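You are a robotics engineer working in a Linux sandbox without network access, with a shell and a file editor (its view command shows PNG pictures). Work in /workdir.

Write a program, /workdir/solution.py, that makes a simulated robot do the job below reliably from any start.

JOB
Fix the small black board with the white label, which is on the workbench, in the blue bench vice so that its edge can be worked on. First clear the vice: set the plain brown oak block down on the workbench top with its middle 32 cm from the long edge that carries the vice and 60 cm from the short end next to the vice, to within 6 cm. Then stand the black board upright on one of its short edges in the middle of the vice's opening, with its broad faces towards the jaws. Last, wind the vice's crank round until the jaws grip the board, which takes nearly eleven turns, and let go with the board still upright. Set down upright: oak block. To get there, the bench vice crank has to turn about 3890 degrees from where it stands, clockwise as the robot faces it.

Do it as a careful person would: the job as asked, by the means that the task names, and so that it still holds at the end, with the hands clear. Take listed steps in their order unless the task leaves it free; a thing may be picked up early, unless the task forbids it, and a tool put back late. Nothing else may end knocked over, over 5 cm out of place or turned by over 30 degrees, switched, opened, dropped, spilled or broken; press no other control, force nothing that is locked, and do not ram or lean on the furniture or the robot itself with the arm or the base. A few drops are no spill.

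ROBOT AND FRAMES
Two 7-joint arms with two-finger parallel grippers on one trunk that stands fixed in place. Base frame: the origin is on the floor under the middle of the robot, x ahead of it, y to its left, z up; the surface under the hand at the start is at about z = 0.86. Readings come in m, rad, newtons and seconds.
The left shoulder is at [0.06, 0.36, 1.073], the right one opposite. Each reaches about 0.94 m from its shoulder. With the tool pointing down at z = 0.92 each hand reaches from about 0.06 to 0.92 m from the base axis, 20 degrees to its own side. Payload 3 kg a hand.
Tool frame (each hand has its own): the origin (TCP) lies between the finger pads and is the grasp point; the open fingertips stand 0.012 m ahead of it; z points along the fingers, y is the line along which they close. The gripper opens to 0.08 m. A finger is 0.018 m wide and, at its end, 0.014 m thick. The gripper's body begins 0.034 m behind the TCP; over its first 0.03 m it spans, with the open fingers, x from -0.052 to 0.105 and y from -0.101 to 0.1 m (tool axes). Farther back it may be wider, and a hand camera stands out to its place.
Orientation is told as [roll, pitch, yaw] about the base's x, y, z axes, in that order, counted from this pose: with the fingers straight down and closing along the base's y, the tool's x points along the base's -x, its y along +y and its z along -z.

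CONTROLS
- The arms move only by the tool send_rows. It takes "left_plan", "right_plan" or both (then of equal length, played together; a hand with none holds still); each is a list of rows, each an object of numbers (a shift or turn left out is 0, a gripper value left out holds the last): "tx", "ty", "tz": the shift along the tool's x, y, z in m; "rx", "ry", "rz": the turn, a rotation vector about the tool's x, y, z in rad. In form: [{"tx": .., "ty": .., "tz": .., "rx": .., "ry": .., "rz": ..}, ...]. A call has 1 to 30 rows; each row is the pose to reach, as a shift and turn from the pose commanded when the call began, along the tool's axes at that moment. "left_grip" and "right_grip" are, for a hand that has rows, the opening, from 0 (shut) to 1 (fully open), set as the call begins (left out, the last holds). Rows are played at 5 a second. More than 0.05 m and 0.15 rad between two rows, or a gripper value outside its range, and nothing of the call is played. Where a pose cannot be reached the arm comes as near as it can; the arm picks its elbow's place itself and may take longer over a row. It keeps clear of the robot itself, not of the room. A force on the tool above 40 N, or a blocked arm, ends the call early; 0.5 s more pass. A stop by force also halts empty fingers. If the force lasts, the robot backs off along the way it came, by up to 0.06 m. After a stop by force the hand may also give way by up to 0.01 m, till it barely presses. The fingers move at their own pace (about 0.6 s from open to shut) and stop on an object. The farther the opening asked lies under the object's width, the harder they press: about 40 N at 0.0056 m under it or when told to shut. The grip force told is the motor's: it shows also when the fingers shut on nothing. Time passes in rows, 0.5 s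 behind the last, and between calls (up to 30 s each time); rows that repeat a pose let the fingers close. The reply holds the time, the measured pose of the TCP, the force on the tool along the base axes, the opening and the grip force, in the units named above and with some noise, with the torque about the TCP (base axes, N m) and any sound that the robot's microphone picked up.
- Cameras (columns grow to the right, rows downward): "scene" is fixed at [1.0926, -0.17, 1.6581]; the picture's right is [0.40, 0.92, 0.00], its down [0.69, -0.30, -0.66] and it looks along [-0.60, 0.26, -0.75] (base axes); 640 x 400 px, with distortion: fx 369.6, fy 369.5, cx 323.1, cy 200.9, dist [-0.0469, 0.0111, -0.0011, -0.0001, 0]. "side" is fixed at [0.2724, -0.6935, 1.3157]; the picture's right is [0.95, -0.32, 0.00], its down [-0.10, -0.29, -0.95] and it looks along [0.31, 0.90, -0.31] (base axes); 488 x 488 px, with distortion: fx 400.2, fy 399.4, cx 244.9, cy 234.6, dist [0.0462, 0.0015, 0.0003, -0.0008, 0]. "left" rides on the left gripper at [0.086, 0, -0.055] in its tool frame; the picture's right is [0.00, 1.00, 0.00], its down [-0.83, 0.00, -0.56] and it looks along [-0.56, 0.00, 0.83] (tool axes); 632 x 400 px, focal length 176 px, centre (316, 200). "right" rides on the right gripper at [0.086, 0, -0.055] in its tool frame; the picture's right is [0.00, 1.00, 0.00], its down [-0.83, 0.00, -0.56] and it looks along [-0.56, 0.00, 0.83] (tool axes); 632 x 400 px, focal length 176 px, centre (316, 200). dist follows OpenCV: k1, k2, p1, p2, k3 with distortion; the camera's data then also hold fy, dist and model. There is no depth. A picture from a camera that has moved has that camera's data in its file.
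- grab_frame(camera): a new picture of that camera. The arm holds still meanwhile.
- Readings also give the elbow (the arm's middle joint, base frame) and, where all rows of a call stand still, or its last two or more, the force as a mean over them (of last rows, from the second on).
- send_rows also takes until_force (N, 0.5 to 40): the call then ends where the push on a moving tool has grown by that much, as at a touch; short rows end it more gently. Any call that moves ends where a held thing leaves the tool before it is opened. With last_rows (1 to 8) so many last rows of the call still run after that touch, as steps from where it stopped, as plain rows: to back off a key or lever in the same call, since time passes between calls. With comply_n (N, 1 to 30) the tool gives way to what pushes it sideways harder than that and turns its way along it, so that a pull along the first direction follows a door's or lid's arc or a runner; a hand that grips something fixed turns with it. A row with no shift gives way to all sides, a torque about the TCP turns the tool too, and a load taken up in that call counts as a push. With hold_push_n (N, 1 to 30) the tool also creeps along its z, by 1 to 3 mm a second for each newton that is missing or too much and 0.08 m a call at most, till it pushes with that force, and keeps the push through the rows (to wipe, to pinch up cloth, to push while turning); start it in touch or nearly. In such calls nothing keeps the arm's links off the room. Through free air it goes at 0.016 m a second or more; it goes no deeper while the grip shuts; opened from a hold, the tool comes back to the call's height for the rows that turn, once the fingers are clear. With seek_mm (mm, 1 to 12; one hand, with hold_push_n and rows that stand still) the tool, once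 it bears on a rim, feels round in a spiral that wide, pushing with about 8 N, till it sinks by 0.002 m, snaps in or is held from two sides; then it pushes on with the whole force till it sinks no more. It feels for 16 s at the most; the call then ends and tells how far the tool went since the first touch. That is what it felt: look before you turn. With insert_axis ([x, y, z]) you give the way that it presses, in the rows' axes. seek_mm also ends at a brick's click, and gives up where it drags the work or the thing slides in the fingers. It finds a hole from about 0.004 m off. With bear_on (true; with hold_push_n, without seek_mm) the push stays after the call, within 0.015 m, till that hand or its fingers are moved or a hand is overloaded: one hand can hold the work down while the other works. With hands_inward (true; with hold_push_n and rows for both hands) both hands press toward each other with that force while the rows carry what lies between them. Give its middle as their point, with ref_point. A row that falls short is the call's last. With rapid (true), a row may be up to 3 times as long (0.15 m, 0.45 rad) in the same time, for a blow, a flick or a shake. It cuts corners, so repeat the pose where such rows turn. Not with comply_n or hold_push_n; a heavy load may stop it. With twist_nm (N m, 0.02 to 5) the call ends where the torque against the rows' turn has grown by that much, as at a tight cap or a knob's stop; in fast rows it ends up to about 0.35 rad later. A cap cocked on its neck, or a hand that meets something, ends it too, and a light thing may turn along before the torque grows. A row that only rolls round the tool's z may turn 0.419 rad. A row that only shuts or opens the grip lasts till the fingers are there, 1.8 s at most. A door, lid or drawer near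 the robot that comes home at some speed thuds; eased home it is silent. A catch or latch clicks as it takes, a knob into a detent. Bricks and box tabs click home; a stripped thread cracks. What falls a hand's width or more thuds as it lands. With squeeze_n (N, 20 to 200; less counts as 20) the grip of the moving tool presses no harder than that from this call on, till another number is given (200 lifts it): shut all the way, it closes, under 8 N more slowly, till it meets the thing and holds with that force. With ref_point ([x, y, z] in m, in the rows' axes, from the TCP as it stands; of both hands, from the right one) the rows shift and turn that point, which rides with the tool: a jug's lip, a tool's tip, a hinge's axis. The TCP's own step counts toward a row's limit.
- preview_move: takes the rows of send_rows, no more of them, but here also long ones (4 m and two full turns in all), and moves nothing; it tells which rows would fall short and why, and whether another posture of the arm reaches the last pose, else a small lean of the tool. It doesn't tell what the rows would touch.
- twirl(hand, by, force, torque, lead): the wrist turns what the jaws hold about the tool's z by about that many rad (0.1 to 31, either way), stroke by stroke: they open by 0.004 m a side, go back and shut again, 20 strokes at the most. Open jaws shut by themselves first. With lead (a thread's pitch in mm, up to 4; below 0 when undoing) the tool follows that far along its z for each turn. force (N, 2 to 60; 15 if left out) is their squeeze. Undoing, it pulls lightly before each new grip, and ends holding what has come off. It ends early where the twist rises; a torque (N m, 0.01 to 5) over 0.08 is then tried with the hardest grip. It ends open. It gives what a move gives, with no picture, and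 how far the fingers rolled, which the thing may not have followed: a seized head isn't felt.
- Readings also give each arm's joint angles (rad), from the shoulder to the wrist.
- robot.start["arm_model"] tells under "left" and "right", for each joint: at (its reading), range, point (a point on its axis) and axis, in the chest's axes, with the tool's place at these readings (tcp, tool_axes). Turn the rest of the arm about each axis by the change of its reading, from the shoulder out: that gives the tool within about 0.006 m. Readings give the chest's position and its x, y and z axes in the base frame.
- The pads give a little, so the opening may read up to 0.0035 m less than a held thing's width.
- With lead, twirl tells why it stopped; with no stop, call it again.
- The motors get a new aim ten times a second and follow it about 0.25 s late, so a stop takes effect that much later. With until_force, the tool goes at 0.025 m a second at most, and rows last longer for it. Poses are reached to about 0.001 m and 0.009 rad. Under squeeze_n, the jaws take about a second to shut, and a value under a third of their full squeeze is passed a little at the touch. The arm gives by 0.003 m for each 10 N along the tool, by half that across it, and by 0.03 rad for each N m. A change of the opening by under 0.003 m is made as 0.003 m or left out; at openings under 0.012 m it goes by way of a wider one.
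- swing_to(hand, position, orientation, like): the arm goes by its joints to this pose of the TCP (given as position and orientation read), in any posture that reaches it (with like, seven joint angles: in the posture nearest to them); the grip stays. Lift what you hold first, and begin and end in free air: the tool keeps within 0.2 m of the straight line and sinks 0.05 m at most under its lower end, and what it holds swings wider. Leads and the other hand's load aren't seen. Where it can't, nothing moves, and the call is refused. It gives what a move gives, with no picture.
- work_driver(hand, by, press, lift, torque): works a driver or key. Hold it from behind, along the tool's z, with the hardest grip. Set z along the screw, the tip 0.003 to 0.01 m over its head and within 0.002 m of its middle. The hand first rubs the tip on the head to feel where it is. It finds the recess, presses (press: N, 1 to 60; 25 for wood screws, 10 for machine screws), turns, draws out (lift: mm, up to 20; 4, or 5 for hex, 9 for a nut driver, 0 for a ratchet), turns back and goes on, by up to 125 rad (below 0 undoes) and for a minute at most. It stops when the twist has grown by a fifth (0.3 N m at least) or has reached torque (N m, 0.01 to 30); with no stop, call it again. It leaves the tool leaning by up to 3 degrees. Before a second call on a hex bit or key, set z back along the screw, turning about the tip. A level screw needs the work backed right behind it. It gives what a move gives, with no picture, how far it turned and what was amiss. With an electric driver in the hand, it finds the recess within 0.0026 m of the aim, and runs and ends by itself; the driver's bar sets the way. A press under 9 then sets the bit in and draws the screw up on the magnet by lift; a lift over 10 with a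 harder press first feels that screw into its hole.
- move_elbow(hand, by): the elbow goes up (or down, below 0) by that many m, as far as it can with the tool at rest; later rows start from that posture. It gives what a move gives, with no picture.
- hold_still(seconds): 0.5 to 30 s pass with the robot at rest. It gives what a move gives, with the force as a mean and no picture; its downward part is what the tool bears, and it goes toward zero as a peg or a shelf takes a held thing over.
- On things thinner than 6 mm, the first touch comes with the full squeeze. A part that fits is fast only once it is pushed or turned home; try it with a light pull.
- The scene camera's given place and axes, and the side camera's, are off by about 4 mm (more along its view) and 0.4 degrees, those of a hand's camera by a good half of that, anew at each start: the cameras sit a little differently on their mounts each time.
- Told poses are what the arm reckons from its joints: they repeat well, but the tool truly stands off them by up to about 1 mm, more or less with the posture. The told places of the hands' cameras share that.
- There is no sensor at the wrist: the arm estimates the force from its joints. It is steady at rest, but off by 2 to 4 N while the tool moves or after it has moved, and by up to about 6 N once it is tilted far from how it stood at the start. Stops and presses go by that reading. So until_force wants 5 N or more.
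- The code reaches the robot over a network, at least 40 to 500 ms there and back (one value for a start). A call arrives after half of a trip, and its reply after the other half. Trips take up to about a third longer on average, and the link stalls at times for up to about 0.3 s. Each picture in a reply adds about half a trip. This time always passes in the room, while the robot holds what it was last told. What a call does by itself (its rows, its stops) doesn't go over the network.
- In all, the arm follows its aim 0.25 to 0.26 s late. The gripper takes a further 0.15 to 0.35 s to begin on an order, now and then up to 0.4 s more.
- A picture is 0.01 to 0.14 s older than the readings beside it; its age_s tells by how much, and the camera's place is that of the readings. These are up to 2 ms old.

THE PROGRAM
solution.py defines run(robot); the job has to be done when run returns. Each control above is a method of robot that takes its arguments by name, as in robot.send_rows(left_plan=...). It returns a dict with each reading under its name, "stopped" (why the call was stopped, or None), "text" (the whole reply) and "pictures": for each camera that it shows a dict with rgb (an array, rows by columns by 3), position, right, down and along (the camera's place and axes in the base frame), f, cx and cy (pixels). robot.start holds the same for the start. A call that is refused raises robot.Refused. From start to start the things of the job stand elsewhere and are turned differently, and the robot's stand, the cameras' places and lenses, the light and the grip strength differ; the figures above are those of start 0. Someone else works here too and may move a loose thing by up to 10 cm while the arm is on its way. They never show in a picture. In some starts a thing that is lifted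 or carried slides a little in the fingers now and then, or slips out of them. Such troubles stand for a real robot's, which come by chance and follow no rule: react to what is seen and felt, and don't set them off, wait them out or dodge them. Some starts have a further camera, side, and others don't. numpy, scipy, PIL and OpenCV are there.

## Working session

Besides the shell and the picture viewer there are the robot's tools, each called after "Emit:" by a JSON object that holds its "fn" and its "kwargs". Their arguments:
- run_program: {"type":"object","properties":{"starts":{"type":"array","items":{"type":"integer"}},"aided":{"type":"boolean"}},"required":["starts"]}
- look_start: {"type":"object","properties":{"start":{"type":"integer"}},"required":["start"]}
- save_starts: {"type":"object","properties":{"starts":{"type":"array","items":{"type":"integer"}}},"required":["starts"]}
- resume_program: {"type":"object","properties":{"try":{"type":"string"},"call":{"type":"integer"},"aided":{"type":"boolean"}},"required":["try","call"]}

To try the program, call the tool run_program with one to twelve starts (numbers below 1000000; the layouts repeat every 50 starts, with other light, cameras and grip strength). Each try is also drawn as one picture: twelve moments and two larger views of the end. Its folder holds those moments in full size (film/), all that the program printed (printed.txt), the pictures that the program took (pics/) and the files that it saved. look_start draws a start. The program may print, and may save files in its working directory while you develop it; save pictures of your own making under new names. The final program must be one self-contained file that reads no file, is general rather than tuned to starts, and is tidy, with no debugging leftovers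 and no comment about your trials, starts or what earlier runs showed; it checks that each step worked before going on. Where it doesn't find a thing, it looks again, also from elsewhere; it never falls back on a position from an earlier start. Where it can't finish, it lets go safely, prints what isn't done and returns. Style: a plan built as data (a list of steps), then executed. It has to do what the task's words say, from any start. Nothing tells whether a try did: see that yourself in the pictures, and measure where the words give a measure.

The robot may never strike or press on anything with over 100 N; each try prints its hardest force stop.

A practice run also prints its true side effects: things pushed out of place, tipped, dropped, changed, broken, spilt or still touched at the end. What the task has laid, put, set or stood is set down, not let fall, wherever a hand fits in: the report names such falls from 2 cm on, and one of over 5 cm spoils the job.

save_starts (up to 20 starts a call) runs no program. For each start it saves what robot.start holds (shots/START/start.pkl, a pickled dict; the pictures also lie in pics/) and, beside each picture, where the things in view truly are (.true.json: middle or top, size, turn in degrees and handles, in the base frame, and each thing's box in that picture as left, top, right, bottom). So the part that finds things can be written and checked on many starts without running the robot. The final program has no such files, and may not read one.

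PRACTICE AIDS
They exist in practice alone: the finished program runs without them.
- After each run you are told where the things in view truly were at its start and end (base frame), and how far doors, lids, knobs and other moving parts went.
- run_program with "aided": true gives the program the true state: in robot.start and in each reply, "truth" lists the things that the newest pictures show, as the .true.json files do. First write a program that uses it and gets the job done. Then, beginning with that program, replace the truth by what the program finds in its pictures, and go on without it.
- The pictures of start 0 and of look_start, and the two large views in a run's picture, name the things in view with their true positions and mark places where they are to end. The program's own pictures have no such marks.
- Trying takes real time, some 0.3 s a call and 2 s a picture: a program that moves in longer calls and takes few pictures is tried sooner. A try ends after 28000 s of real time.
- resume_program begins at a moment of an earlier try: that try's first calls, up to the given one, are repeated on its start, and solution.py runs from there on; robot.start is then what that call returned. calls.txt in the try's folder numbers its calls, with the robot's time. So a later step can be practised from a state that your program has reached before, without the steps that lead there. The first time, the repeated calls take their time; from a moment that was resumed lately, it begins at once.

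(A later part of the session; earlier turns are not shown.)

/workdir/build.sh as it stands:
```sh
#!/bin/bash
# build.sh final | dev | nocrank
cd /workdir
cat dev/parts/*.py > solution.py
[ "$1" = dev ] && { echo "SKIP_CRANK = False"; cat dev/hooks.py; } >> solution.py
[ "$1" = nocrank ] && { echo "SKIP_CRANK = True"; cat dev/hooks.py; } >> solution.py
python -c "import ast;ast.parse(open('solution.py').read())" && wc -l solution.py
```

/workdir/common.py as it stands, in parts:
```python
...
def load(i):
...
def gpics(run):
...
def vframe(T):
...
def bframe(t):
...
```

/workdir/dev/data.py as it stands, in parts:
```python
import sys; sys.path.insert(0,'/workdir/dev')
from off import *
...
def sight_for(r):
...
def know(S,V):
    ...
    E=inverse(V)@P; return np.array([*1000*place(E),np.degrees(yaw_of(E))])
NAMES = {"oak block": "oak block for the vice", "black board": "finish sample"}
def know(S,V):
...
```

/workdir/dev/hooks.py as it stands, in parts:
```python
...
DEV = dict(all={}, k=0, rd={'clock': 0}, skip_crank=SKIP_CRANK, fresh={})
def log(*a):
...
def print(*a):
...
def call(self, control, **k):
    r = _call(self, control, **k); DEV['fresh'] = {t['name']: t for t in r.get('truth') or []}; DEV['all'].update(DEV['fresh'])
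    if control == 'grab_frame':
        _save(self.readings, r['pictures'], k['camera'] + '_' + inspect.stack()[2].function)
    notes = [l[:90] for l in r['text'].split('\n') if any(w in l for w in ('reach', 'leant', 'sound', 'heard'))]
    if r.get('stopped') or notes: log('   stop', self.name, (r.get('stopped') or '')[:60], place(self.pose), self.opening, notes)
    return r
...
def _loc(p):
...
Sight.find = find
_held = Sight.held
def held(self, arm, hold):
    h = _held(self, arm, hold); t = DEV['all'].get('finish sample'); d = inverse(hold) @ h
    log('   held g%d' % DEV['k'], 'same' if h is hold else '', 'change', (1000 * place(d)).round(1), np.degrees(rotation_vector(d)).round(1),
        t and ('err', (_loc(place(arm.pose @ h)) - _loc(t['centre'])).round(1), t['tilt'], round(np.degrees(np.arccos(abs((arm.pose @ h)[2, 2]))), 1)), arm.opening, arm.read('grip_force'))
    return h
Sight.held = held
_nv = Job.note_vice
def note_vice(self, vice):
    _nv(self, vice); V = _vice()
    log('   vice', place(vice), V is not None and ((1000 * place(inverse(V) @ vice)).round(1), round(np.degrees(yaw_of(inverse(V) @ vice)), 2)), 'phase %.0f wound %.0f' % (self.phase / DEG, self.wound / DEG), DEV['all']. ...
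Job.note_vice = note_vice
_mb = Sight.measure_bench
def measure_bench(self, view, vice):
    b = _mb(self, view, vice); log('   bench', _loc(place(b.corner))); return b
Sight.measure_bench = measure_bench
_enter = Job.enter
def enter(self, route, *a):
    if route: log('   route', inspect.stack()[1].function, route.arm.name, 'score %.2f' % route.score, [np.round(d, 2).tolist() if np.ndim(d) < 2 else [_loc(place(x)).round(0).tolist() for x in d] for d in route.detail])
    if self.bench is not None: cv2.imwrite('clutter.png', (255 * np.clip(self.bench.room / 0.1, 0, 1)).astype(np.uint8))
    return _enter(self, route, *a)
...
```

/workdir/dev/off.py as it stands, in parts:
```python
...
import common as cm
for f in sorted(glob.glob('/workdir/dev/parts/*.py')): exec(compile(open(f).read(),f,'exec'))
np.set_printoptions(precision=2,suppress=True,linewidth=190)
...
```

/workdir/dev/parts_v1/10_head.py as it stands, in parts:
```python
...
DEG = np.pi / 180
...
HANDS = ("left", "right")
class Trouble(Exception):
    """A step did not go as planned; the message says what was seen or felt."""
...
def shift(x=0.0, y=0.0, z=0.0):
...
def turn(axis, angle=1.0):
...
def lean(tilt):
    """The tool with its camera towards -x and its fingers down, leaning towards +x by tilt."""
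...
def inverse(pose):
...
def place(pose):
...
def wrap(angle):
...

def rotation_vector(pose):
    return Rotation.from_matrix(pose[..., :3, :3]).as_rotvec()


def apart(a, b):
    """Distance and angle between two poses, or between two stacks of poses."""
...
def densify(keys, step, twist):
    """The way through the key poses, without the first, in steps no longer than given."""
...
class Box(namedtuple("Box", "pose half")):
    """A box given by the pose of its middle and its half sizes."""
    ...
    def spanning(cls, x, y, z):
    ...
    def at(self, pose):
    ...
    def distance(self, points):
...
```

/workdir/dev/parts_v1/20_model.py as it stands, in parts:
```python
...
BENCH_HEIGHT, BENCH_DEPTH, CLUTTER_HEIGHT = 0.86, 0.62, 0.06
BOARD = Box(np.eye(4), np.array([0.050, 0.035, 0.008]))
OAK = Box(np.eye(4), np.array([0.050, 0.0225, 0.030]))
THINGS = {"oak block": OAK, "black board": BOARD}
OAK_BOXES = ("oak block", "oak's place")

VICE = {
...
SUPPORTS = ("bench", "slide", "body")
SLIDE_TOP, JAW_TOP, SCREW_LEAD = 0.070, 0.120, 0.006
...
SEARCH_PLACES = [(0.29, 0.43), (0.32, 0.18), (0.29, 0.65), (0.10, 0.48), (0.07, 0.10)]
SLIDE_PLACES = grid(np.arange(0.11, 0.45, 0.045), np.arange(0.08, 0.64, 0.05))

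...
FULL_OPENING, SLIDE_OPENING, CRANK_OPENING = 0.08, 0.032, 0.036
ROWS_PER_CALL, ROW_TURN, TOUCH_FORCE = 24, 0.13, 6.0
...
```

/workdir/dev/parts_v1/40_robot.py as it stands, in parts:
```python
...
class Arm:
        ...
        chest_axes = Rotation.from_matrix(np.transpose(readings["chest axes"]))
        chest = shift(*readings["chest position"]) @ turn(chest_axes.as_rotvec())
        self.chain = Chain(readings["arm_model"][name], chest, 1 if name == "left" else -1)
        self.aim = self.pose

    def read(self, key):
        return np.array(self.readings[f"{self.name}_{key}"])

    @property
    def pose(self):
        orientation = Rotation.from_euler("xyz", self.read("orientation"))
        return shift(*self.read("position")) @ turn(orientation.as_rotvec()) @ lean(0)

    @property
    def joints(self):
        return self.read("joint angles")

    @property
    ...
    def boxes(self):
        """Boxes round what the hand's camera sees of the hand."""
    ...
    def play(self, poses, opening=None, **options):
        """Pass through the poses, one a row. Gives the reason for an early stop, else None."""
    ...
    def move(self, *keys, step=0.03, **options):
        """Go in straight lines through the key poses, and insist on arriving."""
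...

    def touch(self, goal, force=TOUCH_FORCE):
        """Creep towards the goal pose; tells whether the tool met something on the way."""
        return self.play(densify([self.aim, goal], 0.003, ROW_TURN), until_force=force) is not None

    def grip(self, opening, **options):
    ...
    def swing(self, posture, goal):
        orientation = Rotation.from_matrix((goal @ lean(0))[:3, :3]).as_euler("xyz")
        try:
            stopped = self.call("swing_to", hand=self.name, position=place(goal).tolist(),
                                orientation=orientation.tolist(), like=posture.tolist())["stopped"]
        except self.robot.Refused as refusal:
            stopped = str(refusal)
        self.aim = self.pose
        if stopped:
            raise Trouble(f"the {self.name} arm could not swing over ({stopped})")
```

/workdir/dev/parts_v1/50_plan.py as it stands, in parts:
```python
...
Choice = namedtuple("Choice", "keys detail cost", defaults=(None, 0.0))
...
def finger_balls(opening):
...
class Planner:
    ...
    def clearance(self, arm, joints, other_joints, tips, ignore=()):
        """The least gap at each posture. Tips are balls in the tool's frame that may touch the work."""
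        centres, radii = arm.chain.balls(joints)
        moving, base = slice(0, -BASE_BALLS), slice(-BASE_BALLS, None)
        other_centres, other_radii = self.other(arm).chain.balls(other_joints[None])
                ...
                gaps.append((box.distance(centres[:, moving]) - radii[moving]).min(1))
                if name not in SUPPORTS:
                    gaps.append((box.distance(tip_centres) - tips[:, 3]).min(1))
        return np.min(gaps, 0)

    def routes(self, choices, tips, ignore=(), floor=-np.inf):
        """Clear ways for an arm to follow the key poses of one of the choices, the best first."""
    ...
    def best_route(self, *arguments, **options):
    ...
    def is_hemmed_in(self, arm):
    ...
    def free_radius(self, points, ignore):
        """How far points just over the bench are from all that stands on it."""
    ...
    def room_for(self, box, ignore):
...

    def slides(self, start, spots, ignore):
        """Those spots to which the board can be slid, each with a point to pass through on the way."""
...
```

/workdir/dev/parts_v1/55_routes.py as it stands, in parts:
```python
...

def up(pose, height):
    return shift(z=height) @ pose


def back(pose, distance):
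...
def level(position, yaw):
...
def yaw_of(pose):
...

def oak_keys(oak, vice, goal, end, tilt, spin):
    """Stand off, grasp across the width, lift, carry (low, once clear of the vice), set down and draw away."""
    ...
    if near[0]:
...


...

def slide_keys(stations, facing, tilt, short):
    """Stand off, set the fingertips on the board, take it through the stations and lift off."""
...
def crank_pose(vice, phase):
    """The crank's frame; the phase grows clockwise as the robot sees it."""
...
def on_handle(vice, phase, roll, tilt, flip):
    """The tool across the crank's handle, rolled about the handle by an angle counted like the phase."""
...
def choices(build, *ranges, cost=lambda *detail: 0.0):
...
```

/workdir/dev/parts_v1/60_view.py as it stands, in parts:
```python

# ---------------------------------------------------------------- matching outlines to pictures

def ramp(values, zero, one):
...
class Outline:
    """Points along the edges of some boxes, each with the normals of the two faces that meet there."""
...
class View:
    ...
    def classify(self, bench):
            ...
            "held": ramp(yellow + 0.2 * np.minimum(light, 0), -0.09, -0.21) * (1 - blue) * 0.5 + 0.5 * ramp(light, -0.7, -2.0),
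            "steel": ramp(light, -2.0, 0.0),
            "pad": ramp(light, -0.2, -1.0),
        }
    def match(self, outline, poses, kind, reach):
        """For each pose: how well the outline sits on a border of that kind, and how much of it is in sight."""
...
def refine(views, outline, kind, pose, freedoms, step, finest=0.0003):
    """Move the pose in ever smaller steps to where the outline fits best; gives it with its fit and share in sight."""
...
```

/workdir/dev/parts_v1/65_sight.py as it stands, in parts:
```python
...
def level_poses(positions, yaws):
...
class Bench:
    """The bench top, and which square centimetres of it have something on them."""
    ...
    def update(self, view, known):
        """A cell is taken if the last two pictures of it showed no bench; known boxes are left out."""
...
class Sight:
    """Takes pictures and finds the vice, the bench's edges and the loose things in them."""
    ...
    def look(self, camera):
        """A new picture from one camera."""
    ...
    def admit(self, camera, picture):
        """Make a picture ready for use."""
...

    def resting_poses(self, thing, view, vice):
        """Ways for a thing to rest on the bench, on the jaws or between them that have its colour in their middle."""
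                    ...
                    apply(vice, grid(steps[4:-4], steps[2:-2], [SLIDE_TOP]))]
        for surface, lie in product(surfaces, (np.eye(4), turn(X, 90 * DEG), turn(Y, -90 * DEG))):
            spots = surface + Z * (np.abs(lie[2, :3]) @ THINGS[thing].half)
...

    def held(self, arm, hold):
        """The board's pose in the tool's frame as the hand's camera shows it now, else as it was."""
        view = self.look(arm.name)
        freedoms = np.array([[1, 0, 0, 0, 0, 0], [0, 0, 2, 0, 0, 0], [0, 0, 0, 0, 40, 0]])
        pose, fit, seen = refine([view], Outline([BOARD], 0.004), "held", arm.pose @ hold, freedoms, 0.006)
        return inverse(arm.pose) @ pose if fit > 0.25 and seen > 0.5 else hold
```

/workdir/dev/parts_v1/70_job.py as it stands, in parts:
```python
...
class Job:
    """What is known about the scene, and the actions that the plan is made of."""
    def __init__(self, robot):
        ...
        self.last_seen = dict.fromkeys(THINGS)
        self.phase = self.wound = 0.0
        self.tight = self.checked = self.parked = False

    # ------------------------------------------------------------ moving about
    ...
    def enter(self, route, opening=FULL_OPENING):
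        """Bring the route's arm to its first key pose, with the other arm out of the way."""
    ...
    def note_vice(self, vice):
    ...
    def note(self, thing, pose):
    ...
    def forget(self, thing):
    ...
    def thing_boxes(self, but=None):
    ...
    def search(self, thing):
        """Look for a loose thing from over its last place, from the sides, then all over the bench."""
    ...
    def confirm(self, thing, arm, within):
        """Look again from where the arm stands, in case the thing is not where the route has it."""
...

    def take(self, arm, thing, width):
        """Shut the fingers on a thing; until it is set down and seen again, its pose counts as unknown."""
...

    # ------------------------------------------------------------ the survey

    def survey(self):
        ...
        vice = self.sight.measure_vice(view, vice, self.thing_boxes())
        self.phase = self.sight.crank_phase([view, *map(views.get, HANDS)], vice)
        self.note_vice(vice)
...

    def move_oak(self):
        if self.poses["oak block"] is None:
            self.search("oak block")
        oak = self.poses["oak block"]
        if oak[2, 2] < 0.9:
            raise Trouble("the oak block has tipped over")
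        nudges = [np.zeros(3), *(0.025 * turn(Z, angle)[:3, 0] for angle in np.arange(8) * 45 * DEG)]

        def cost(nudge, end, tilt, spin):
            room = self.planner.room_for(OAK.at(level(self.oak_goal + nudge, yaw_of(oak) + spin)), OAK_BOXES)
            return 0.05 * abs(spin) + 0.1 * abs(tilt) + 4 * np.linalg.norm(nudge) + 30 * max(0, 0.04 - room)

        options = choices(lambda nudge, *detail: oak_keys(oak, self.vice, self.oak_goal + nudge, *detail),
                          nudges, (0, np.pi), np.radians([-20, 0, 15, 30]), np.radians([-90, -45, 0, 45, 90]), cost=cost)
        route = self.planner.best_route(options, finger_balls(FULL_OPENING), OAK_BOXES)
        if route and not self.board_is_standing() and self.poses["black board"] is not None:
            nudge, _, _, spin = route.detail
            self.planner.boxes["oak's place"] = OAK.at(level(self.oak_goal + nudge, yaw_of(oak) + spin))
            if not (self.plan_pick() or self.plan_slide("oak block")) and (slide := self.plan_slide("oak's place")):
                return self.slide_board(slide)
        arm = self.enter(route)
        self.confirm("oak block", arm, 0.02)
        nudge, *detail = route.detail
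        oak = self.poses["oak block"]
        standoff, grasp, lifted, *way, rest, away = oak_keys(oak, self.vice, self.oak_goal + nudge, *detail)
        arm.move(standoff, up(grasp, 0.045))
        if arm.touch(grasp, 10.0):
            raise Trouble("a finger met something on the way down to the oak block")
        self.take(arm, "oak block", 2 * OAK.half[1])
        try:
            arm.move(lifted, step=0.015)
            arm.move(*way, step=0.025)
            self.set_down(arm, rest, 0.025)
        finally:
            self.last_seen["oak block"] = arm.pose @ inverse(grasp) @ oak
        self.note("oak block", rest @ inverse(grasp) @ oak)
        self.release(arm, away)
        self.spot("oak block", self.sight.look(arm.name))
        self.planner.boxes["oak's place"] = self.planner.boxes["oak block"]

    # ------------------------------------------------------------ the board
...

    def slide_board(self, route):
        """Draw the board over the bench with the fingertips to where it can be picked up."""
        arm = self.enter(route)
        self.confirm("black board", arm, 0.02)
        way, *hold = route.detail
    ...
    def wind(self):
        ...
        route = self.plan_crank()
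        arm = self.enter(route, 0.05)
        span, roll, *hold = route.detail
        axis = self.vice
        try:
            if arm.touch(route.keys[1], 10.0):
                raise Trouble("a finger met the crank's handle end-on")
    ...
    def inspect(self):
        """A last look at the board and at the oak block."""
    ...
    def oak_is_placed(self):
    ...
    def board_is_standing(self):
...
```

```bash
cd /workdir && python - <<'E'
import re
def sub(path, old, new, count=1):
    s=open(path).read(); assert old in s, (path, old[:60]); open(path,'w').write(s.replace(old,new,count))
def between(path, a, b, new):
    s=open(path).read(); i=s.index(a); j=s.index(b,i) if b else len(s); open(path,'w').write(s[:i]+new+s[j:])
H,M,R,P,K,V,S,J=['dev/parts/'+n for n in ('10_head.py','20_model.py','40_robot.py','50_plan.py','55_routes.py','60_view.py','65_sight.py','70_job.py')]

sub(H,'''def rotation_vector(pose):''','''def tool_angles(pose):
    """The tool's roll, pitch and yaw as the robot tells them."""
    return Rotation.from_matrix((pose @ lean(0))[:3, :3]).as_euler("xyz")


def tool_pose(position, angles):
    return shift(*position) @ turn(Rotation.from_euler("xyz", angles).as_rotvec()) @ lean(0)


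def rotation_vector(pose):''')
between(R,'''        orientation = Rotation.from_euler("xyz", self.read''','''    @property
    def joints''','''        return tool_pose(self.read("position"), self.read("orientation"))

''')
sub(R,'''        orientation = Rotation.from_matrix((goal @ lean(0))[:3, :3]).as_euler("xyz")
''','')
sub(R,'orientation=orientation.tolist()','orientation=tool_angles(goal).tolist()')
sub(R,'''    def touch(self, goal, force=TOUCH_FORCE):''','''    def touch(self, goal, force=TOUCH_FORCE, step=0.003):''')
sub(R,'densify([self.aim, goal], 0.003, ROW_TURN), until','densify([self.aim, goal], step, ROW_TURN), until')

sub(M,'''OAK_BOXES = ("oak block", "oak's place")
''','''LOAD_RADIUS = 0.077

# The half turns that leave a box looking the same, and its ways to rest: on its base, its end and its side.
SYMMETRIES = [np.eye(4), turn(Z, np.pi), turn(X, np.pi), turn(Y, np.pi)]
LIES = [np.eye(4), turn(Y, -90 * DEG), turn(X, 90 * DEG)]
''')
sub(M,'SLIDE_PLACES =','WORK_PLACES =')

sub(P,'''                if name not in SUPPORTS:
                    gaps.append((box.distance(tip_centres) - tips[:, 3]).min(1))
''','''                tip_gaps = (box.distance(tip_centres) - tips[:, 3]).min(1)
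                gaps.append(np.where(tip_gaps > 0.002, np.inf, tip_gaps) if name in SUPPORTS else tip_gaps)
''')
between(P,'''    def slides(''',None,'''    def detours(self, start, goal, spots, ignore):
        """Points to pass through between two others, with both legs' lengths and the free radii along them."""
        vias, ends = np.vstack([(start + goal) / 2, spots]), np.array([start, goal])[:, None]
        legs = ends[:, None] + np.linspace(0, 1, 20)[:, None] * (vias - ends)[:, :, None]
        lengths = np.linalg.norm(vias - ends, axis=-1) + 0.005 * (np.arange(len(vias)) > 0)
        return vias, lengths, self.free_radius(legs, ignore)

    def slides(self, start, spots, ignore):
        """Those spots to which the board can be slid, each with a point to pass through and the way's length."""
        wanted = np.linalg.norm(BOARD.half) + 0.012
        least = min(wanted, self.free_radius(start[None], ignore)[0] - 0.001)
        spots = spots[self.free_radius(spots, ignore) > wanted]
        for goal in spots:
            vias, lengths, radii = self.detours(start, goal, spots, ignore)
            free = (radii[0].min(1) > least) & (radii[1].min(1) > wanted - 0.004)
            if free.any():
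                lengths = np.where(free, lengths.sum(0), np.inf)
                yield vias[lengths.argmin()], goal, lengths.min()

    def load_way(self, start, goal, spots, ignore):
        """Points for a load's middle: round other things where it can be, and as low as is clear of them."""
        start, goal = (np.array([*end[:2], spots[0, 2]]) for end in (start, goal))
        vias, lengths, radii = self.detours(start, goal, spots, ignore)
        best = (lengths * (1 + 3 * (radii < LOAD_RADIUS).mean(-1))).sum(0).argmin()
        marks = np.cumsum([0, *lengths[:, best] + 1e-6])
        points = np.transpose([np.interp(np.linspace(0, marks[-1], 10), marks, values)
                               for values in np.transpose([start, vias[best], goal])])
        points[:, 2] = BENCH_HEIGHT
        heights = np.arange(LOAD_RADIUS, 0.3, 0.004)
        blocked = self.free_radius(points[:, None] + heights[:, None] * Z, ignore) < LOAD_RADIUS
        return points + ndimage.maximum_filter1d((blocked * heights).max(1, initial=LOAD_RADIUS), 3)[:, None] * Z
''')

between(K,'def oak_keys(','def slide_keys(','''def above(pose, distance):
    """The tool raised as straight as its open fingers let it, with a thing between them."""
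    rise = pose[2, :3] * (1, 0, 1)
    return pose @ shift(*distance * rise / np.linalg.norm(rise))


def standing(vice):
    """The board upright in the middle of the open jaws."""
    return vice @ shift(z=SLIDE_TOP + BOARD.half[0]) @ LIES[1]


def middle_holds():
    """The tool in the oak block's frame, across its width from above."""
    return [end @ shift(z=0.008) @ lean(tilt) for end in SYMMETRIES[:2] for tilt in np.radians([-20, 0, 15, 30])]


def end_holds(box, rolls, tilts, flips=(0, 180)):
    """The tool in a box's frame, near either end: across its y or, rolled, across its z, leaning over that end."""
    holds = []
    for end, roll, tilt, flip in product(SYMMETRIES[:2], rolls, tilts, flips):
        side = max(box.half[1 if roll % 180 else 2] - 0.02, 0.008) if tilt < 60 else 0
        holds.append(end @ turn(X, roll * DEG) @ shift(box.half[0] - 0.015, 0, side)
                     @ lean(-tilt * DEG) @ turn(Z, flip * DEG))
    return holds


def carry_keys(start, hold, goal, way, spin):
    """Stand off, grasp, lift, follow the way while turning the load, set it down and draw away."""
    grasp, rest = start @ hold, goal @ hold
    first, last = tool_angles(grasp), tool_angles(rest)
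    change = np.append((last - first)[:2], spin + wrap(last[2] - first[2] - spin))
    tools = [tool_pose(point, first + part * change) @ shift(*-place(inverse(hold)))
             for point, part in zip(way[1:-1], np.linspace(0, 1, len(way) - 1)[1:])]
    lifted, over = up(grasp, way[0, 2] - start[2, 3]), up(rest, way[-1, 2] - goal[2, 3])
    return [above(grasp, 0.075), grasp, lifted, *tools, over, rest, above(back(rest, 0.035), 0.07)]


def carries(starts, holds, goals, way, cost=lambda goal: 0.0):
    """Choices for taking a thing along a way, with the hand pointing more or less down at both ends."""
    options = []
    for start, hold, (goal, extra) in product(starts, holds, zip(goals, map(cost, goals))):
        slants = np.arccos(np.clip([-(pose @ hold)[2, 2] for pose in (start, goal)], -1, 1))
        if slants.max() < 62 * DEG and abs((goal @ hold)[2, 1]) < 0.3:
            spin = wrap(tool_angles(goal @ hold)[2] - tool_angles(start @ hold)[2])
            for spin in [spin, spin - np.copysign(2 * np.pi, spin)][:1 + (abs(spin) > 100 * DEG)]:
                carry = Carry(hold, goal, way, spin)
                options.append(Choice(carry_keys(start, *carry), carry, extra + 0.04 * (slants.sum() + abs(spin))))
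    return options


''')
sub(K,'''def up(pose, height):''','''Carry = namedtuple("Carry", "hold goal way spin")


def up(pose, height):''')

between(J,'''    def take(self''','''    # ------------------------------------------------------------ the survey''','''    def load_way(self, start, goal, ignore):
        return self.planner.load_way(start, goal, self.bench.points(WORK_PLACES, 0.01), ignore)

    def carry(self, thing, route):
        """Take a thing up, carry it along the route and set it down."""
        arm, carry = self.enter(route), route.detail
        self.confirm(thing, arm, 0.02)
        arm.move(above(self.poses[thing] @ carry.hold, 0.045))
        self.confirm(thing, arm, 0.01)
        start = self.poses[thing]
        _, grasp, lifted, *way, _, _ = carry_keys(start, *carry)
        self.take(arm, thing, grasp, 2 * np.abs(carry.hold[:3, 1]) @ THINGS[thing].half)
        hold = inverse(start) @ arm.pose
        try:
            arm.move(lifted, step=0.015)
            arm.move(*way, step=0.025)
            if thing == "black board":
                hold = self.sight.held(arm, hold)
                arm.move(up(carry.goal @ hold, carry.way[-1, 2] - carry.goal[2, 3]))
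            self.set_down(arm, carry.goal @ hold)
        finally:
            self.last_seen[thing] = arm.pose @ inverse(hold)
        self.note(thing, carry.goal)
        arm.grip(FULL_OPENING)
        self.way_back = None
        arm.move(up(arm.aim, 0.002), above(back(arm.aim, 0.035), 0.07), step=0.015)
        self.spot(thing, self.sight.look(arm.name))

    def take(self, arm, thing, grasp, width):
        """Come down round a thing by feel and shut the fingers; from then on its pose counts as unknown."""
        on_bench = grasp[2, 3] < BENCH_HEIGHT + 0.02
        arm.touch(above(grasp, 0.01), 10.0, 0.005)
        met = arm.touch(above(grasp, -0.012 * on_bench))
        if met != on_bench or arm.pose[2, 3] > grasp[2, 3] + 0.008:
            raise Trouble(f"the fingers did not come down freely round the {thing}")
        if on_bench:
            arm.move(up(arm.aim, 0.001))
        arm.grip(0.0)
        self.forget(thing)
        if abs(arm.opening - width) > 0.005:
            raise Trouble(f"the fingers shut to {arm.opening * 1000:.0f} mm instead of on the {thing}")
        self.way_back = arm.aim

    @staticmethod
    def set_down(arm, rest):
        """Lower what the hand holds until it is felt to stand, allowing for a slide in the fingers."""
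        width = arm.opening
        touched = arm.touch(up(rest, 0.035), step=0.005) or arm.touch(up(rest, -0.02))
        if arm.opening < width - 0.005:
            raise Trouble("the load slipped out")
        if not touched or arm.pose[2, 3] > rest[2, 3] + 0.04:
            raise Trouble("the load was not felt to stand at the right height")

    def let_go(self):
        """After trouble: put a load back where it was taken, open the fingers and draw away."""
        for arm in self.arms:
            arm.aim = arm.pose
            if arm.opening < 0.01:
                arm.play(densify([arm.aim, up(arm.aim, 0.05)], 0.015, ROW_TURN))
            elif self.way_back is not None and arm.read("grip_force") > 8:
                high = [up(pose, BENCH_HEIGHT + 0.26 - pose[2, 3]) for pose in (arm.aim, self.way_back)]
                arm.play(densify([arm.aim, *high, up(self.way_back, 0.05)], 0.02, ROW_TURN))
                arm.touch(up(arm.aim, -0.07))
            if arm.opening < FULL_OPENING - 0.003:
                arm.grip(FULL_OPENING)
            if self.planner.is_hemmed_in(arm):
                arm.play(densify([arm.aim, up(back(arm.aim, 0.03), 0.015), up(back(arm.aim, 0.04), 0.06)], 0.015, ROW_TURN))
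            arm.aim = arm.pose
        self.way_back = None

    def set_aside(self, thing, holds, lies):
        """Carry a thing to a free place, and set it down there in the first of some lies that can be reached."""
        start, spots = self.poses[thing], self.bench.points(WORK_PLACES, 0.01)
        room = np.min([self.planner.free_radius(spots, [thing]), *(box.distance(spots) / 2 for box in self.thing_boxes(thing))], 0)
        spots = spots[np.argsort(np.linalg.norm(spots - place(start), axis=1) - 5 * np.minimum(room, 0.11))[:12:2]]
        for lie in lies:
            options = []
            for spot in spots:
                middle = [*spot[:2], BENCH_HEIGHT + np.abs(lie[2, :3]) @ THINGS[thing].half]
                goals = level_poses([middle], np.radians(np.arange(0, 360, 45))) @ lie
                options += carries([start], holds, goals, self.load_way(place(start), spot, [thing]))
            if route := self.planner.best_route(options, finger_balls(FULL_OPENING), [thing]):
                return self.carry(thing, route)
        raise Trouble(f"no arm has a clear way to take the {thing}")

''')
between(J,'''    def move_oak(self''','''    def slide_board(''','''    def move_oak(self):
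        if self.poses["oak block"] is None:
            self.search("oak block")
        route = self.plan_oak()
        if route is None:
            holds = end_holds(OAK, (0, 90, 180, 270), (35, 45, 55))
            return self.set_aside("oak block", holds, [LIES[0], LIES[1], LIES[1] @ SYMMETRIES[1]])
        if self.poses["black board"] is not None and not self.board_is_standing():
            self.planner.boxes["oak's place"] = OAK.at(route.detail.goal)
            in_the_way = not (self.plan_pick("oak block") or self.plan_slide("oak block"))
            slide = in_the_way and self.plan_slide("oak's place")
            del self.planner.boxes["oak's place"]
            if slide:
                return self.slide_board(slide)
        self.carry("oak block", route)

    def plan_oak(self):
        oak, ignore = self.poses["oak block"], ["oak block"]
        holds = middle_holds() if oak[2, 2] > 0.7 else end_holds(OAK, (0, 180), (35, 45, 55))
        nudges = [np.zeros(3), *(0.025 * turn(Z, angle)[:3, 0] for angle in np.arange(8) * 45 * DEG)]
        goals = level_poses(self.oak_goal + nudges, yaw_of(self.vice) + np.arange(8) * 45 * DEG)

        def cost(goal):
            room = self.planner.room_for(OAK.at(goal), ignore)
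            return 4 * np.linalg.norm(place(goal) - self.oak_goal) + 30 * max(0, 0.04 - room)

        options = carries([oak], holds, goals, self.load_way(place(oak), self.oak_goal, ignore), cost)
        return self.planner.best_route(options, finger_balls(FULL_OPENING), ignore)

    # ------------------------------------------------------------ the board

    def stand_board(self):
        board = self.poses["black board"]
        if board is None:
            self.search("black board")
        elif route := self.plan_pick():
            self.carry("black board", route)
        elif abs(board[2, 2]) < 0.85 or board[2, 3] > BENCH_HEIGHT + 0.035:
            holds = end_holds(BOARD, (0, 90, 180, 270), (34, 46, 65, 90))
            self.set_aside("black board", holds, [LIES[0], SYMMETRIES[2], LIES[1], LIES[1] @ SYMMETRIES[1]])
        elif route := self.plan_slide():
            self.slide_board(route)
        else:
            self.set_aside("oak block", middle_holds(), [LIES[0]])

    def plan_pick(self, *absent):
        """A route that stands the board in the vice, as if some things were absent."""
        board, ignore = self.poses["black board"], ["black board", *absent]
        holds = end_holds(BOARD, (0, 90, 180, 270), (34, 40, 46, 65, 90))
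        options = carries([board], holds, standing(self.vice) @ SYMMETRIES,
                          self.load_way(place(board), place(self.vice), ignore))
        return self.planner.best_route(options, finger_balls(FULL_OPENING), ignore, floor=-0.45)

    def plan_slide(self, *absent):
        """A route that slides the board to where it can be picked up, as if some things were absent."""
        board, ignore = self.poses["black board"], ["black board", *absent]
        picks, holds = [], end_holds(BOARD, [0], [40], [0])
        for via, goal, length in self.planner.slides(place(board), self.bench.points(WORK_PLACES, BOARD.half[2]), ignore):
            way = self.load_way(goal, place(self.vice), THINGS)
            for spin in np.radians([-90, -60, -30, 0, 30, 60]):
                stations = [level(via, yaw_of(board)), level(goal, yaw_of(board) + spin)]
                if self.planner.room_for(BOARD.at(stations[-1]), THINGS) > 0.03:
                    picks += [Choice(pick.keys, stations, pick.cost + 0.7 * length + 0.08 * abs(spin))
                              for pick in carries(stations[1:], holds, standing(self.vice) @ SYMMETRIES[:2], way)]
        tried = set()
        for pick in self.planner.routes(picks, finger_balls(FULL_OPENING), THINGS, floor=-0.8):
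            if id(pick.detail) not in tried and len(tried) < 25:
                tried.add(id(pick.detail))
                holds = choices(lambda stations, *hold: slide_keys([board, *stations], *hold), [pick.detail],
                                np.arange(18) * 20 * DEG, np.radians([-36, -27, -15, 0, 15, 25]), (0, 0.02),
                                cost=lambda stations, facing, tilt, short: 0.2 * abs(tilt) + 3 * short)
                if route := self.planner.best_route(holds, finger_balls(SLIDE_OPENING), ignore, floor=-0.65):
                    return route
        return None

''')
E
```

```text
(no output)
```

```bash
cd /workdir && cat > dev/ed.py <<'E'
def sub(path, old, new, count=1):
    s=open(path).read(); assert old in s, (path, old[:60]); open(path,'w').write(s.replace(old,new,count))
def between(path, a, b, new):
    s=open(path).read(); i=s.index(a); j=s.index(b,i) if b else len(s); open(path,'w').write(s[:i]+new+s[j:])
H,M,N,R,P,K,V,S,J=['/workdir/dev/parts/'+n for n in ('10_head.py','20_model.py','30_kin.py','40_robot.py','50_plan.py','55_routes.py','60_view.py','65_sight.py','70_job.py')]
HK='/workdir/dev/hooks.py'
E
python - <<'E'
import sys; sys.path.insert(0,'dev')
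from ed import *
sub(J,'''            in_the_way = not (self.plan_pick("oak block") or self.plan_slide("oak block"))
            slide = in_the_way and self.plan_slide("oak's place")
''','''            slide = not self.can_take_board(["oak block"]) and self.plan_slide(["oak's place"], ["oak block"])
''')
sub(J,'''        else:
            self.set_aside("oak block", middle_holds(), [LIES[0]])

    def plan_pick(self, *absent):
        """A route that stands the board in the vice, as if some things were absent."""''','''        elif self.can_take_board(["oak block"]):
            self.set_aside("oak block", middle_holds(), [LIES[0]])
        else:
            self.forget("black board")
            raise Trouble("no arm has a clear way to the black board")

    def can_take_board(self, absent):
        return bool(self.plan_pick(absent) or self.plan_slide(absent, absent))

    def plan_pick(self, absent=()):
        """A route that stands the board in the vice, as if some boxes were absent."""''')
sub(J,'''    def plan_slide(self, *absent):
        """A route that slides the board to where it can be picked up, as if some things were absent."""
        board, ignore = self.poses["black board"], ["black board", *absent]
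''','''    def plan_slide(self, absent=(), absent_later=()):
        """A route that slides the board to where it can be picked up later, as if some boxes were absent."""
        board, ignore, later = self.poses["black board"], ["black board", *absent], ["black board", *absent_later]
''')
sub(J,'self.load_way(goal, place(self.vice), THINGS)','self.load_way(goal, place(self.vice), later)')
sub(J,'BOARD.at(stations[-1]), THINGS)','BOARD.at(stations[-1]), later)')
sub(J,'finger_balls(FULL_OPENING), THINGS, floor=-0.8','finger_balls(FULL_OPENING), later, floor=-0.8')
E
cat > dev/t_plan.py <<'E'
import sys; sys.path.insert(0,'/workdir/dev')
from data import *
def job_for(i,board=None,oak=None):
    s,T=cm.load(i); V=cm.vframe(T)
    class Rb: start={**s,'pictures':{}}
    j=Job(Rb); j.note_vice(V); j.bench=Bench(V,-0.09,0.18); j.planner.boxes.update(bench=j.bench.box)
    j.note('black board',cm.bframe(T['finish sample']) if board is None else V@board); j.note('oak block',V@(shift(0,0,0.15) if oak is None else oak))
    j.oak_goal=j.bench.points([(0.32,0.6)],0.03)[0]
    j.planner.boxes['drawer']=Box.spanning((-0.05,0.17),(-0.625,-0.535),(0,0.05)).at(V)
    j.planner.boxes['mallet']=Box.spanning((0.40,0.48),(-0.42,-0.10),(0,0.058)).at(V)
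    return j,V
def simulate(j,V,most=8):
    out=[]
    def carry(thing,r):
        g=inverse(V)@r.detail.goal; sl=[round(np.degrees(np.arccos(-k[2,2]))) for k in (r.keys[1],r.keys[-2])]
        out.append('%s %s %.2f sl%s spin%d ->%s%s'%(thing[:3],r.arm.name[0],r.score,sl,r.detail.spin/DEG,(100*place(g)).round().astype(int),'' if abs(g[2,2])>.9 else 'E' if abs(g[2,0])>.9 else 'S')); j.note(thing,r.detail.goal)
    def slide(r):
        way=r.detail[0]; out.append('SLIDE %s %.2f ->%s'%(r.arm.name[0],r.score,(100*place(inverse(V)@way[-1]))[:2].round().astype(int))); j.note('black board',way[-1])
    j.carry,j.slide_board=carry,slide
    for _ in range(most):
        try:
            if not j.oak_is_placed(): j.move_oak()
            elif not j.board_is_standing(): j.stand_board()
            else: return True,' | '.join(out)
        except Trouble as t: out.append('FAIL '+str(t)); break
    return False,' | '.join(out)
if __name__=='__main__':
    for i in map(int,sys.argv[1:]):
        t=time.time(); print(i,*simulate(*job_for(i)),'%.0fs'%(time.time()-t),flush=True)
E
export OMP_NUM_THREADS=1; (python dev/t_plan.py $(seq 0 2 39) > v/p0.txt 2>&1 & python dev/t_plan.py $(seq 1 2 39) > v/p1.txt 2>&1; wait); cat v/p0.txt v/p1.txt | sort -n
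```

```text
0 True oak r 0.12 sl[30, 30] spin0 ->[ 23 -42   3] | SLIDE l 0.18 ->[ 20 -20] | bla r -0.16 sl[34, 56] spin95 ->[ 0  0 12]E 19s
1 True oak r 0.22 sl[15, 15] spin0 ->[ 23 -42   3] | SLIDE r 0.15 ->[ 20 -25] | bla r -0.12 sl[34, 56] spin76 ->[ 0  0 12]E 20s
2 True oak r 0.22 sl[15, 15] spin0 ->[ 23 -42   3] | SLIDE l 0.02 ->[ 20 -15] | bla r -0.17 sl[34, 56] spin95 ->[ 0  0 12]E 18s
3 True oak r 0.21 sl[15, 15] spin0 ->[ 23 -42   3] | SLIDE r 0.15 ->[ 16 -25] | bla r -0.11 sl[34, 56] spin65 ->[ 0  0 12]E 21s
4 True oak r 0.22 sl[15, 15] spin0 ->[ 23 -42   3] | bla r -0.44 sl[34, 56] spin-178 ->[ 0  0 12]E 5s
5 True oak r 0.14 sl[30, 30] spin0 ->[ 23 -42   3] | bla l -0.28 sl[46, 44] spin-45 ->[ 0  0 12]E 5s
6 True oak r 0.14 sl[30, 30] spin0 ->[ 23 -42   3] | SLIDE l 0.07 ->[ 11 -20] | bla r -0.09 sl[34, 56] spin57 ->[ 0  0 12]E 19s
7 True oak r 0.22 sl[15, 15] spin0 ->[ 23 -42   3] | bla l -0.28 sl[46, 44] spin-24 ->[ 0  0 12]E 4s
8 True SLIDE r -0.11 ->[  7 -35] | oak r 0.22 sl[15, 15] spin0 ->[ 23 -42   3] | bla r -0.12 sl[34, 56] spin-69 ->[ 0  0 12]E 17s
9 True oak r 0.18 sl[20, 20] spin0 ->[ 23 -42   3] | SLIDE r 0.08 ->[ 24 -30] | bla r -0.19 sl[34, 56] spin-60 ->[ 0  0 12]E 25s
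10 True oak r 0.11 sl[15, 15] spin0 ->[ 25 -40   3] | SLIDE r 0.22 ->[ 11 -40] | bla r -0.37 sl[34, 56] spin-98 ->[ 0  0 12]E 22s
11 True oak r 0.22 sl[15, 15] spin0 ->[ 23 -42   3] | bla r -0.11 sl[34, 56] spin-70 ->[ 0  0 12]E 5s
12 True oak r 0.08 sl[30, 30] spin90 ->[ 23 -42   3] | bla r -0.18 sl[34, 56] spin-140 ->[ 0  0 12]E 5s
13 True oak r 0.18 sl[20, 20] spin0 ->[ 23 -42   3] | bla r -0.16 sl[34, 56] spin46 ->[ 0  0 12]E 6s
14 True oak r 0.22 sl[0, 0] spin0 ->[ 23 -42   3] | bla r -0.21 sl[34, 56] spin-108 ->[ 0  0 12]E 5s
15 True oak r 0.22 sl[0, 0] spin0 ->[ 23 -42   3] | bla r -0.21 sl[40, 50] spin61 ->[ 0  0 12]E 6s
16 True oak r 0.13 sl[30, 30] spin0 ->[ 23 -42   3] | SLIDE l 0.19 ->[ 16 -25] | bla r -0.10 sl[34, 56] spin67 ->[ 0  0 12]E 18s
17 True oak r 0.22 sl[0, 0] spin0 ->[ 23 -42   3] | bla r -0.39 sl[46, 44] spin3 ->[ 0  0 12]E 5s
18 True oak r 0.21 sl[15, 15] spin0 ->[ 23 -42   3] | SLIDE r 0.10 ->[  2 -35] | bla r -0.09 sl[34, 56] spin-44 ->[ 0  0 12]E 23s
19 True oak r 0.21 sl[15, 15] spin0 ->[ 23 -42   3] | SLIDE l -0.12 ->[ 24 -20] | bla r -0.19 sl[34, 56] spin101 ->[ 0  0 12]E 21s
20 True oak r 0.21 sl[15, 15] spin0 ->[ 23 -42   3] | SLIDE l -0.19 ->[ 24 -20] | bla r -0.19 sl[34, 56] spin101 ->[ 0  0 12]E 21s
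21 True oak r 0.18 sl[20, 20] spin0 ->[ 23 -42   3] | bla r -0.14 sl[34, 56] spin0 ->[ 0  0 12]E 5s
22 True oak r 0.18 sl[15, 15] spin0 ->[ 23 -42   3] | bla l -0.29 sl[46, 44] spin-14 ->[ 0  0 12]E 4s
23 True oak r 0.07 sl[30, 30] spin-45 ->[ 23 -42   3] | bla r -0.09 sl[34, 56] spin30 ->[ 0  0 12]E 4s
24 True oak r 0.20 sl[0, 0] spin0 ->[ 23 -42   3] | bla r -0.12 sl[34, 56] spin-3 ->[ 0  0 12]E 5s
25 True oak r 0.21 sl[15, 15] spin0 ->[ 23 -42   3] | bla r -0.26 sl[40, 50] spin117 ->[ 0  0 12]E 5s
26 True oak r 0.22 sl[15, 15] spin0 ->[ 23 -42   3] | bla l -0.30 sl[46, 44] spin-39 ->[ 0  0 12]E 5s
27 True oak r 0.11 sl[30, 30] spin0 ->[ 23 -42   3] | bla l -0.31 sl[46, 44] spin-19 ->[ 0  0 12]E 4s
28 True oak r 0.21 sl[15, 15] spin0 ->[ 23 -42   3] | bla r -0.25 sl[40, 50] spin-136 ->[ 0  0 12]E 5s
29 True oak r 0.21 sl[0, 0] spin0 ->[ 23 -42   3] | SLIDE r 0.24 ->[ 24 -15] | bla r -0.20 sl[34, 56] spin-79 ->[ 0  0 12]E 19s
30 True oak r 0.21 sl[15, 15] spin0 ->[ 23 -42   3] | SLIDE l 0.10 ->[ 11 -20] | bla r -0.10 sl[34, 56] spin54 ->[ 0  0 12]E 21s
31 True oak r 0.11 sl[15, 15] spin0 ->[ 25 -44   3] | SLIDE r 0.26 ->[  2 -40] | bla r -0.11 sl[34, 56] spin-58 ->[ 0  0 12]E 21s
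32 True oak r 0.13 sl[30, 30] spin0 ->[ 23 -42   3] | SLIDE l -0.06 ->[ 16 -20] | bla r -0.11 sl[34, 56] spin83 ->[ 0  0 12]E 22s
33 True oak r 0.21 sl[15, 15] spin0 ->[ 23 -42   3] | SLIDE l 0.15 ->[  7 -20] | bla r -0.10 sl[34, 56] spin41 ->[ 0  0 12]E 22s
34 True oak r 0.21 sl[0, 0] spin0 ->[ 23 -42   3] | bla r -0.19 sl[34, 56] spin-42 ->[ 0  0 12]E 4s
35 True oak r 0.12 sl[30, 30] spin0 ->[ 23 -42   3] | SLIDE l -0.12 ->[ 20 -20] | bla r -0.13 sl[34, 56] spin88 ->[ 0  0 12]E 18s
36 True oak r 0.22 sl[15, 15] spin0 ->[ 23 -42   3] | bla r -0.20 sl[34, 56] spin112 ->[ 0  0 12]E 5s
37 True oak r 0.19 sl[20, 20] spin0 ->[ 23 -42   3] | bla r -0.26 sl[34, 56] spin100 ->[ 0  0 12]E 5s
38 True oak r 0.22 sl[15, 15] spin0 ->[ 23 -42   3] | bla r -0.07 sl[34, 56] spin7 ->[ 0  0 12]E 4s
39 True oak r 0.11 sl[30, 30] spin-45 ->[ 23 -42   3] | bla l -0.36 sl[46, 44] spin-1 ->[ 0  0 12]E 4s
```

```bash
cd /workdir && python - <<'E'
import sys; sys.path.insert(0,'dev')
from ed import *
between(S,'    def held(',None,'''    def held(self, arm, hold):
        """The tool's pose in the board's frame as the hand's camera shows it, if the board has clearly slid."""
        view = self.look(arm.name)
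        x, y, z = hold[:3, :3].T
        freedoms = np.array([[*x, 0, 0, 0], [*z, 0, 0, 0], [0, 0, 0, *40 * y]])
        pose, fit, seen = refine([view], Outline([BOARD], 0.004), "held", arm.pose @ inverse(hold), freedoms, 0.006)
        distance, angle = apart(pose, arm.pose @ inverse(hold))
        slid = fit > 0.25 and seen > 0.5 and (distance > 0.006 or angle > 4 * DEG)
        return inverse(pose) @ arm.pose if slid else hold
''')
between(S,'''    @staticmethod
    def crank_phase''','    def resting_poses','''    @staticmethod
    def crank_phase(views, vice, phases):
        """The one of some phases at which the crank's dark handle and bright bar fit the pictures best."""
        poses = np.array([crank_pose(vice, phase) for phase in phases])
        fits = sum(view.match(Outline([CRANK[part]], 0.004), poses, part, reach)[0]
                   for view in views for part in CRANK for reach in (0.002, 0.004))
        return phases[ndimage.uniform_filter1d(fits, 3).argmax()]

''')
sub(S,'(np.eye(4), turn(X, 90 * DEG), turn(Y, -90 * DEG))','LIES')
sub(V,'''            "steel": ramp(light, -2.0, 0.0),
''','''            "crank bar": ramp(light, -2.0, 0.0),
            "crank handle": ramp(light, -0.7, -2.0),
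''')
sub(J,'self.sight.crank_phase([view, *map(views.get, HANDS)], vice)','self.sight.crank_phase([view, *map(views.get, HANDS)], vice, np.radians(np.arange(-180, 180, 2)))')
sub(J,'''        arm = self.enter(route, 0.05)
        span, roll, *hold = route.detail
        axis = self.vice
        try:
            if arm.touch(route.keys[1], 10.0):''','''        arm = self.enter(route)
        span, roll, *hold = route.detail
        axis = self.vice
        self.phase = self.sight.crank_phase([self.sight.look(arm.name)], axis, self.phase + np.radians(np.arange(-25, 25)))
        grasp = on_handle(axis, self.phase, roll, *hold)
        arm.move(back(grasp, 0.06), opening=0.05)
        try:
            if arm.touch(grasp, 10.0):''')
sub(J,'''        return self.planner.best_route(options, finger_balls(FULL_OPENING), ignore, floor=-0.45)''',
'''        return self.planner.best_route(options, finger_balls(FULL_OPENING), ignore, floor=-0.33 - 0.15 * self.slides_tried)''')
sub(J,'''        elif route := self.plan_slide():
            self.slide_board(route)
''','''        elif route := self.plan_slide():
            self.slide_board(route)
''')
sub(J,'''            self.forget("black board")
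            raise Trouble("no arm has a clear way to the black board")''','''            self.slides_tried += 1
            self.forget("black board")
            raise Trouble("no arm has a clear way to the black board")''')
sub(J,'''        """Draw the board over the bench with the fingertips to where it can be picked up."""
''','''        """Draw the board over the bench with the fingertips to where it can be picked up."""
        self.slides_tried += 1
''')
sub(J,'''        self.phase = self.wound = 0.0
''','''        self.phase = self.wound = 0.0
        self.slides_tried = 0
''')
between(HK,'_held = Sight.held','_nv = ','''_held = Sight.held
def held(self, arm, hold):
    h = _held(self, arm, hold); t = DEV['all'].get('finish sample'); d = hold @ inverse(h); P = arm.pose @ inverse(h)
    log('   held g%d' % DEV['k'], 'same' if h is hold else ('CHANGE', (1000 * place(d)).round(1), np.degrees(rotation_vector(d)).round(1)),
        t and ('err', (_loc(place(P)) - _loc(t['centre'])).round(1), t['tilt'], round(np.degrees(np.arccos(abs(P[2, 2]))))), arm.opening, arm.read('grip_force'))
    return h
Sight.held = held
_cp = Sight.crank_phase
def crank_phase(*a):
    p = _cp(*a); log('   phase %.0f' % (p / DEG), DEV['all'].get('bench vice crank', {}).get('now')); return p
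Sight.crank_phase = staticmethod(crank_phase)
_sd = Job.set_down
def set_down(arm, rest):
    try: _sd(arm, rest)
    finally: log('   set down %.1f mm above' % (1000 * (arm.pose[2, 3] - rest[2, 3])))
Job.set_down = staticmethod(set_down)
''')
between(HK,"    if route: log('   route'","    if self.bench is not None",'''    if route: log('   route', '/'.join(f.function for f in inspect.stack()[1:3]), route.arm.name, 'score %.2f' % route.score, (_loc(place(route.detail.goal)).round(0), round(route.detail.spin / DEG)) if isinstance(route.detail, Carry) else [np.round(d, 2).tolist() if np.ndim(d) < 2 else [_loc(place(x)).round(0).tolist() for x in d] for d in route.detail])
''')
sub(HK,"    if r.get('stopped') or notes:","    if (r.get('stopped') and 'tool changed' not in r['stopped']) or notes:")
E
cat > dev/t_ph.py <<'E'
import sys; sys.path.insert(0,'dev')
from data import *
G=cm.gpics('003_start2'); V=cm.vframe(cm.load(2)[1]); A=np.radians(np.arange(-180,180,2))
for f,r,p in G[11:]:
    T={t['name']:t for t in r.get('truth') or []}; T=r.get('all',T)
    S=sight_for(r); know(S,V); h=list(r['pictures'])[0]; v=S.admit(h,p); now=T.get('bench vice crank',{}).get('now',0)
    print(now,S.crank_phase([v],V,A)/DEG,end=' | ')
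for run in sorted(glob.glob('runs/00[89]*')):
    G=cm.gpics(run[5:]); r0=G[0][1]; V=cm.vframe(r0['all']); S=sight_for(r0); know(S,V)
    vs=[S.admit(h,r0['pictures'][h]) for h in HANDS]; S.arms['left'].readings.update(G[1][1]); v=S.admit(*list(G[1][1]['pictures'].items())[0])
    print(run,np.array([S.crank_phase(x,V,A) for x in ([v],vs,[v,*vs])])/DEG)
E
python dev/t_ph.py; ./build.sh dev
```

```text
41.2 38.0 | 88.8 90.0 | 132.7 130.0 | 174.0 174.0 | 217.3 -140.0 | 269.4 -88.0 | 314.3 -42.0 | 359.7 0.0 | runs/008_start0 [-14.  -4.  -4.]
runs/008_start14 [-6. -6. -6.]
runs/008_start30 [-6. -8. -8.]
runs/008_start7 [-14.  -6.  -6.]
runs/008_start8 [-16.  24.  -4.]
runs/008_start9 [-14.  -8. -10.]
runs/009_start0 [-14.  -4.  -4.]
runs/009_start1 [-12.  -8. -10.]
runs/009_start2 [-4. -8. -6.]
runs/009_start3 [-12.  -2. -12.]
1494 solution.py
```

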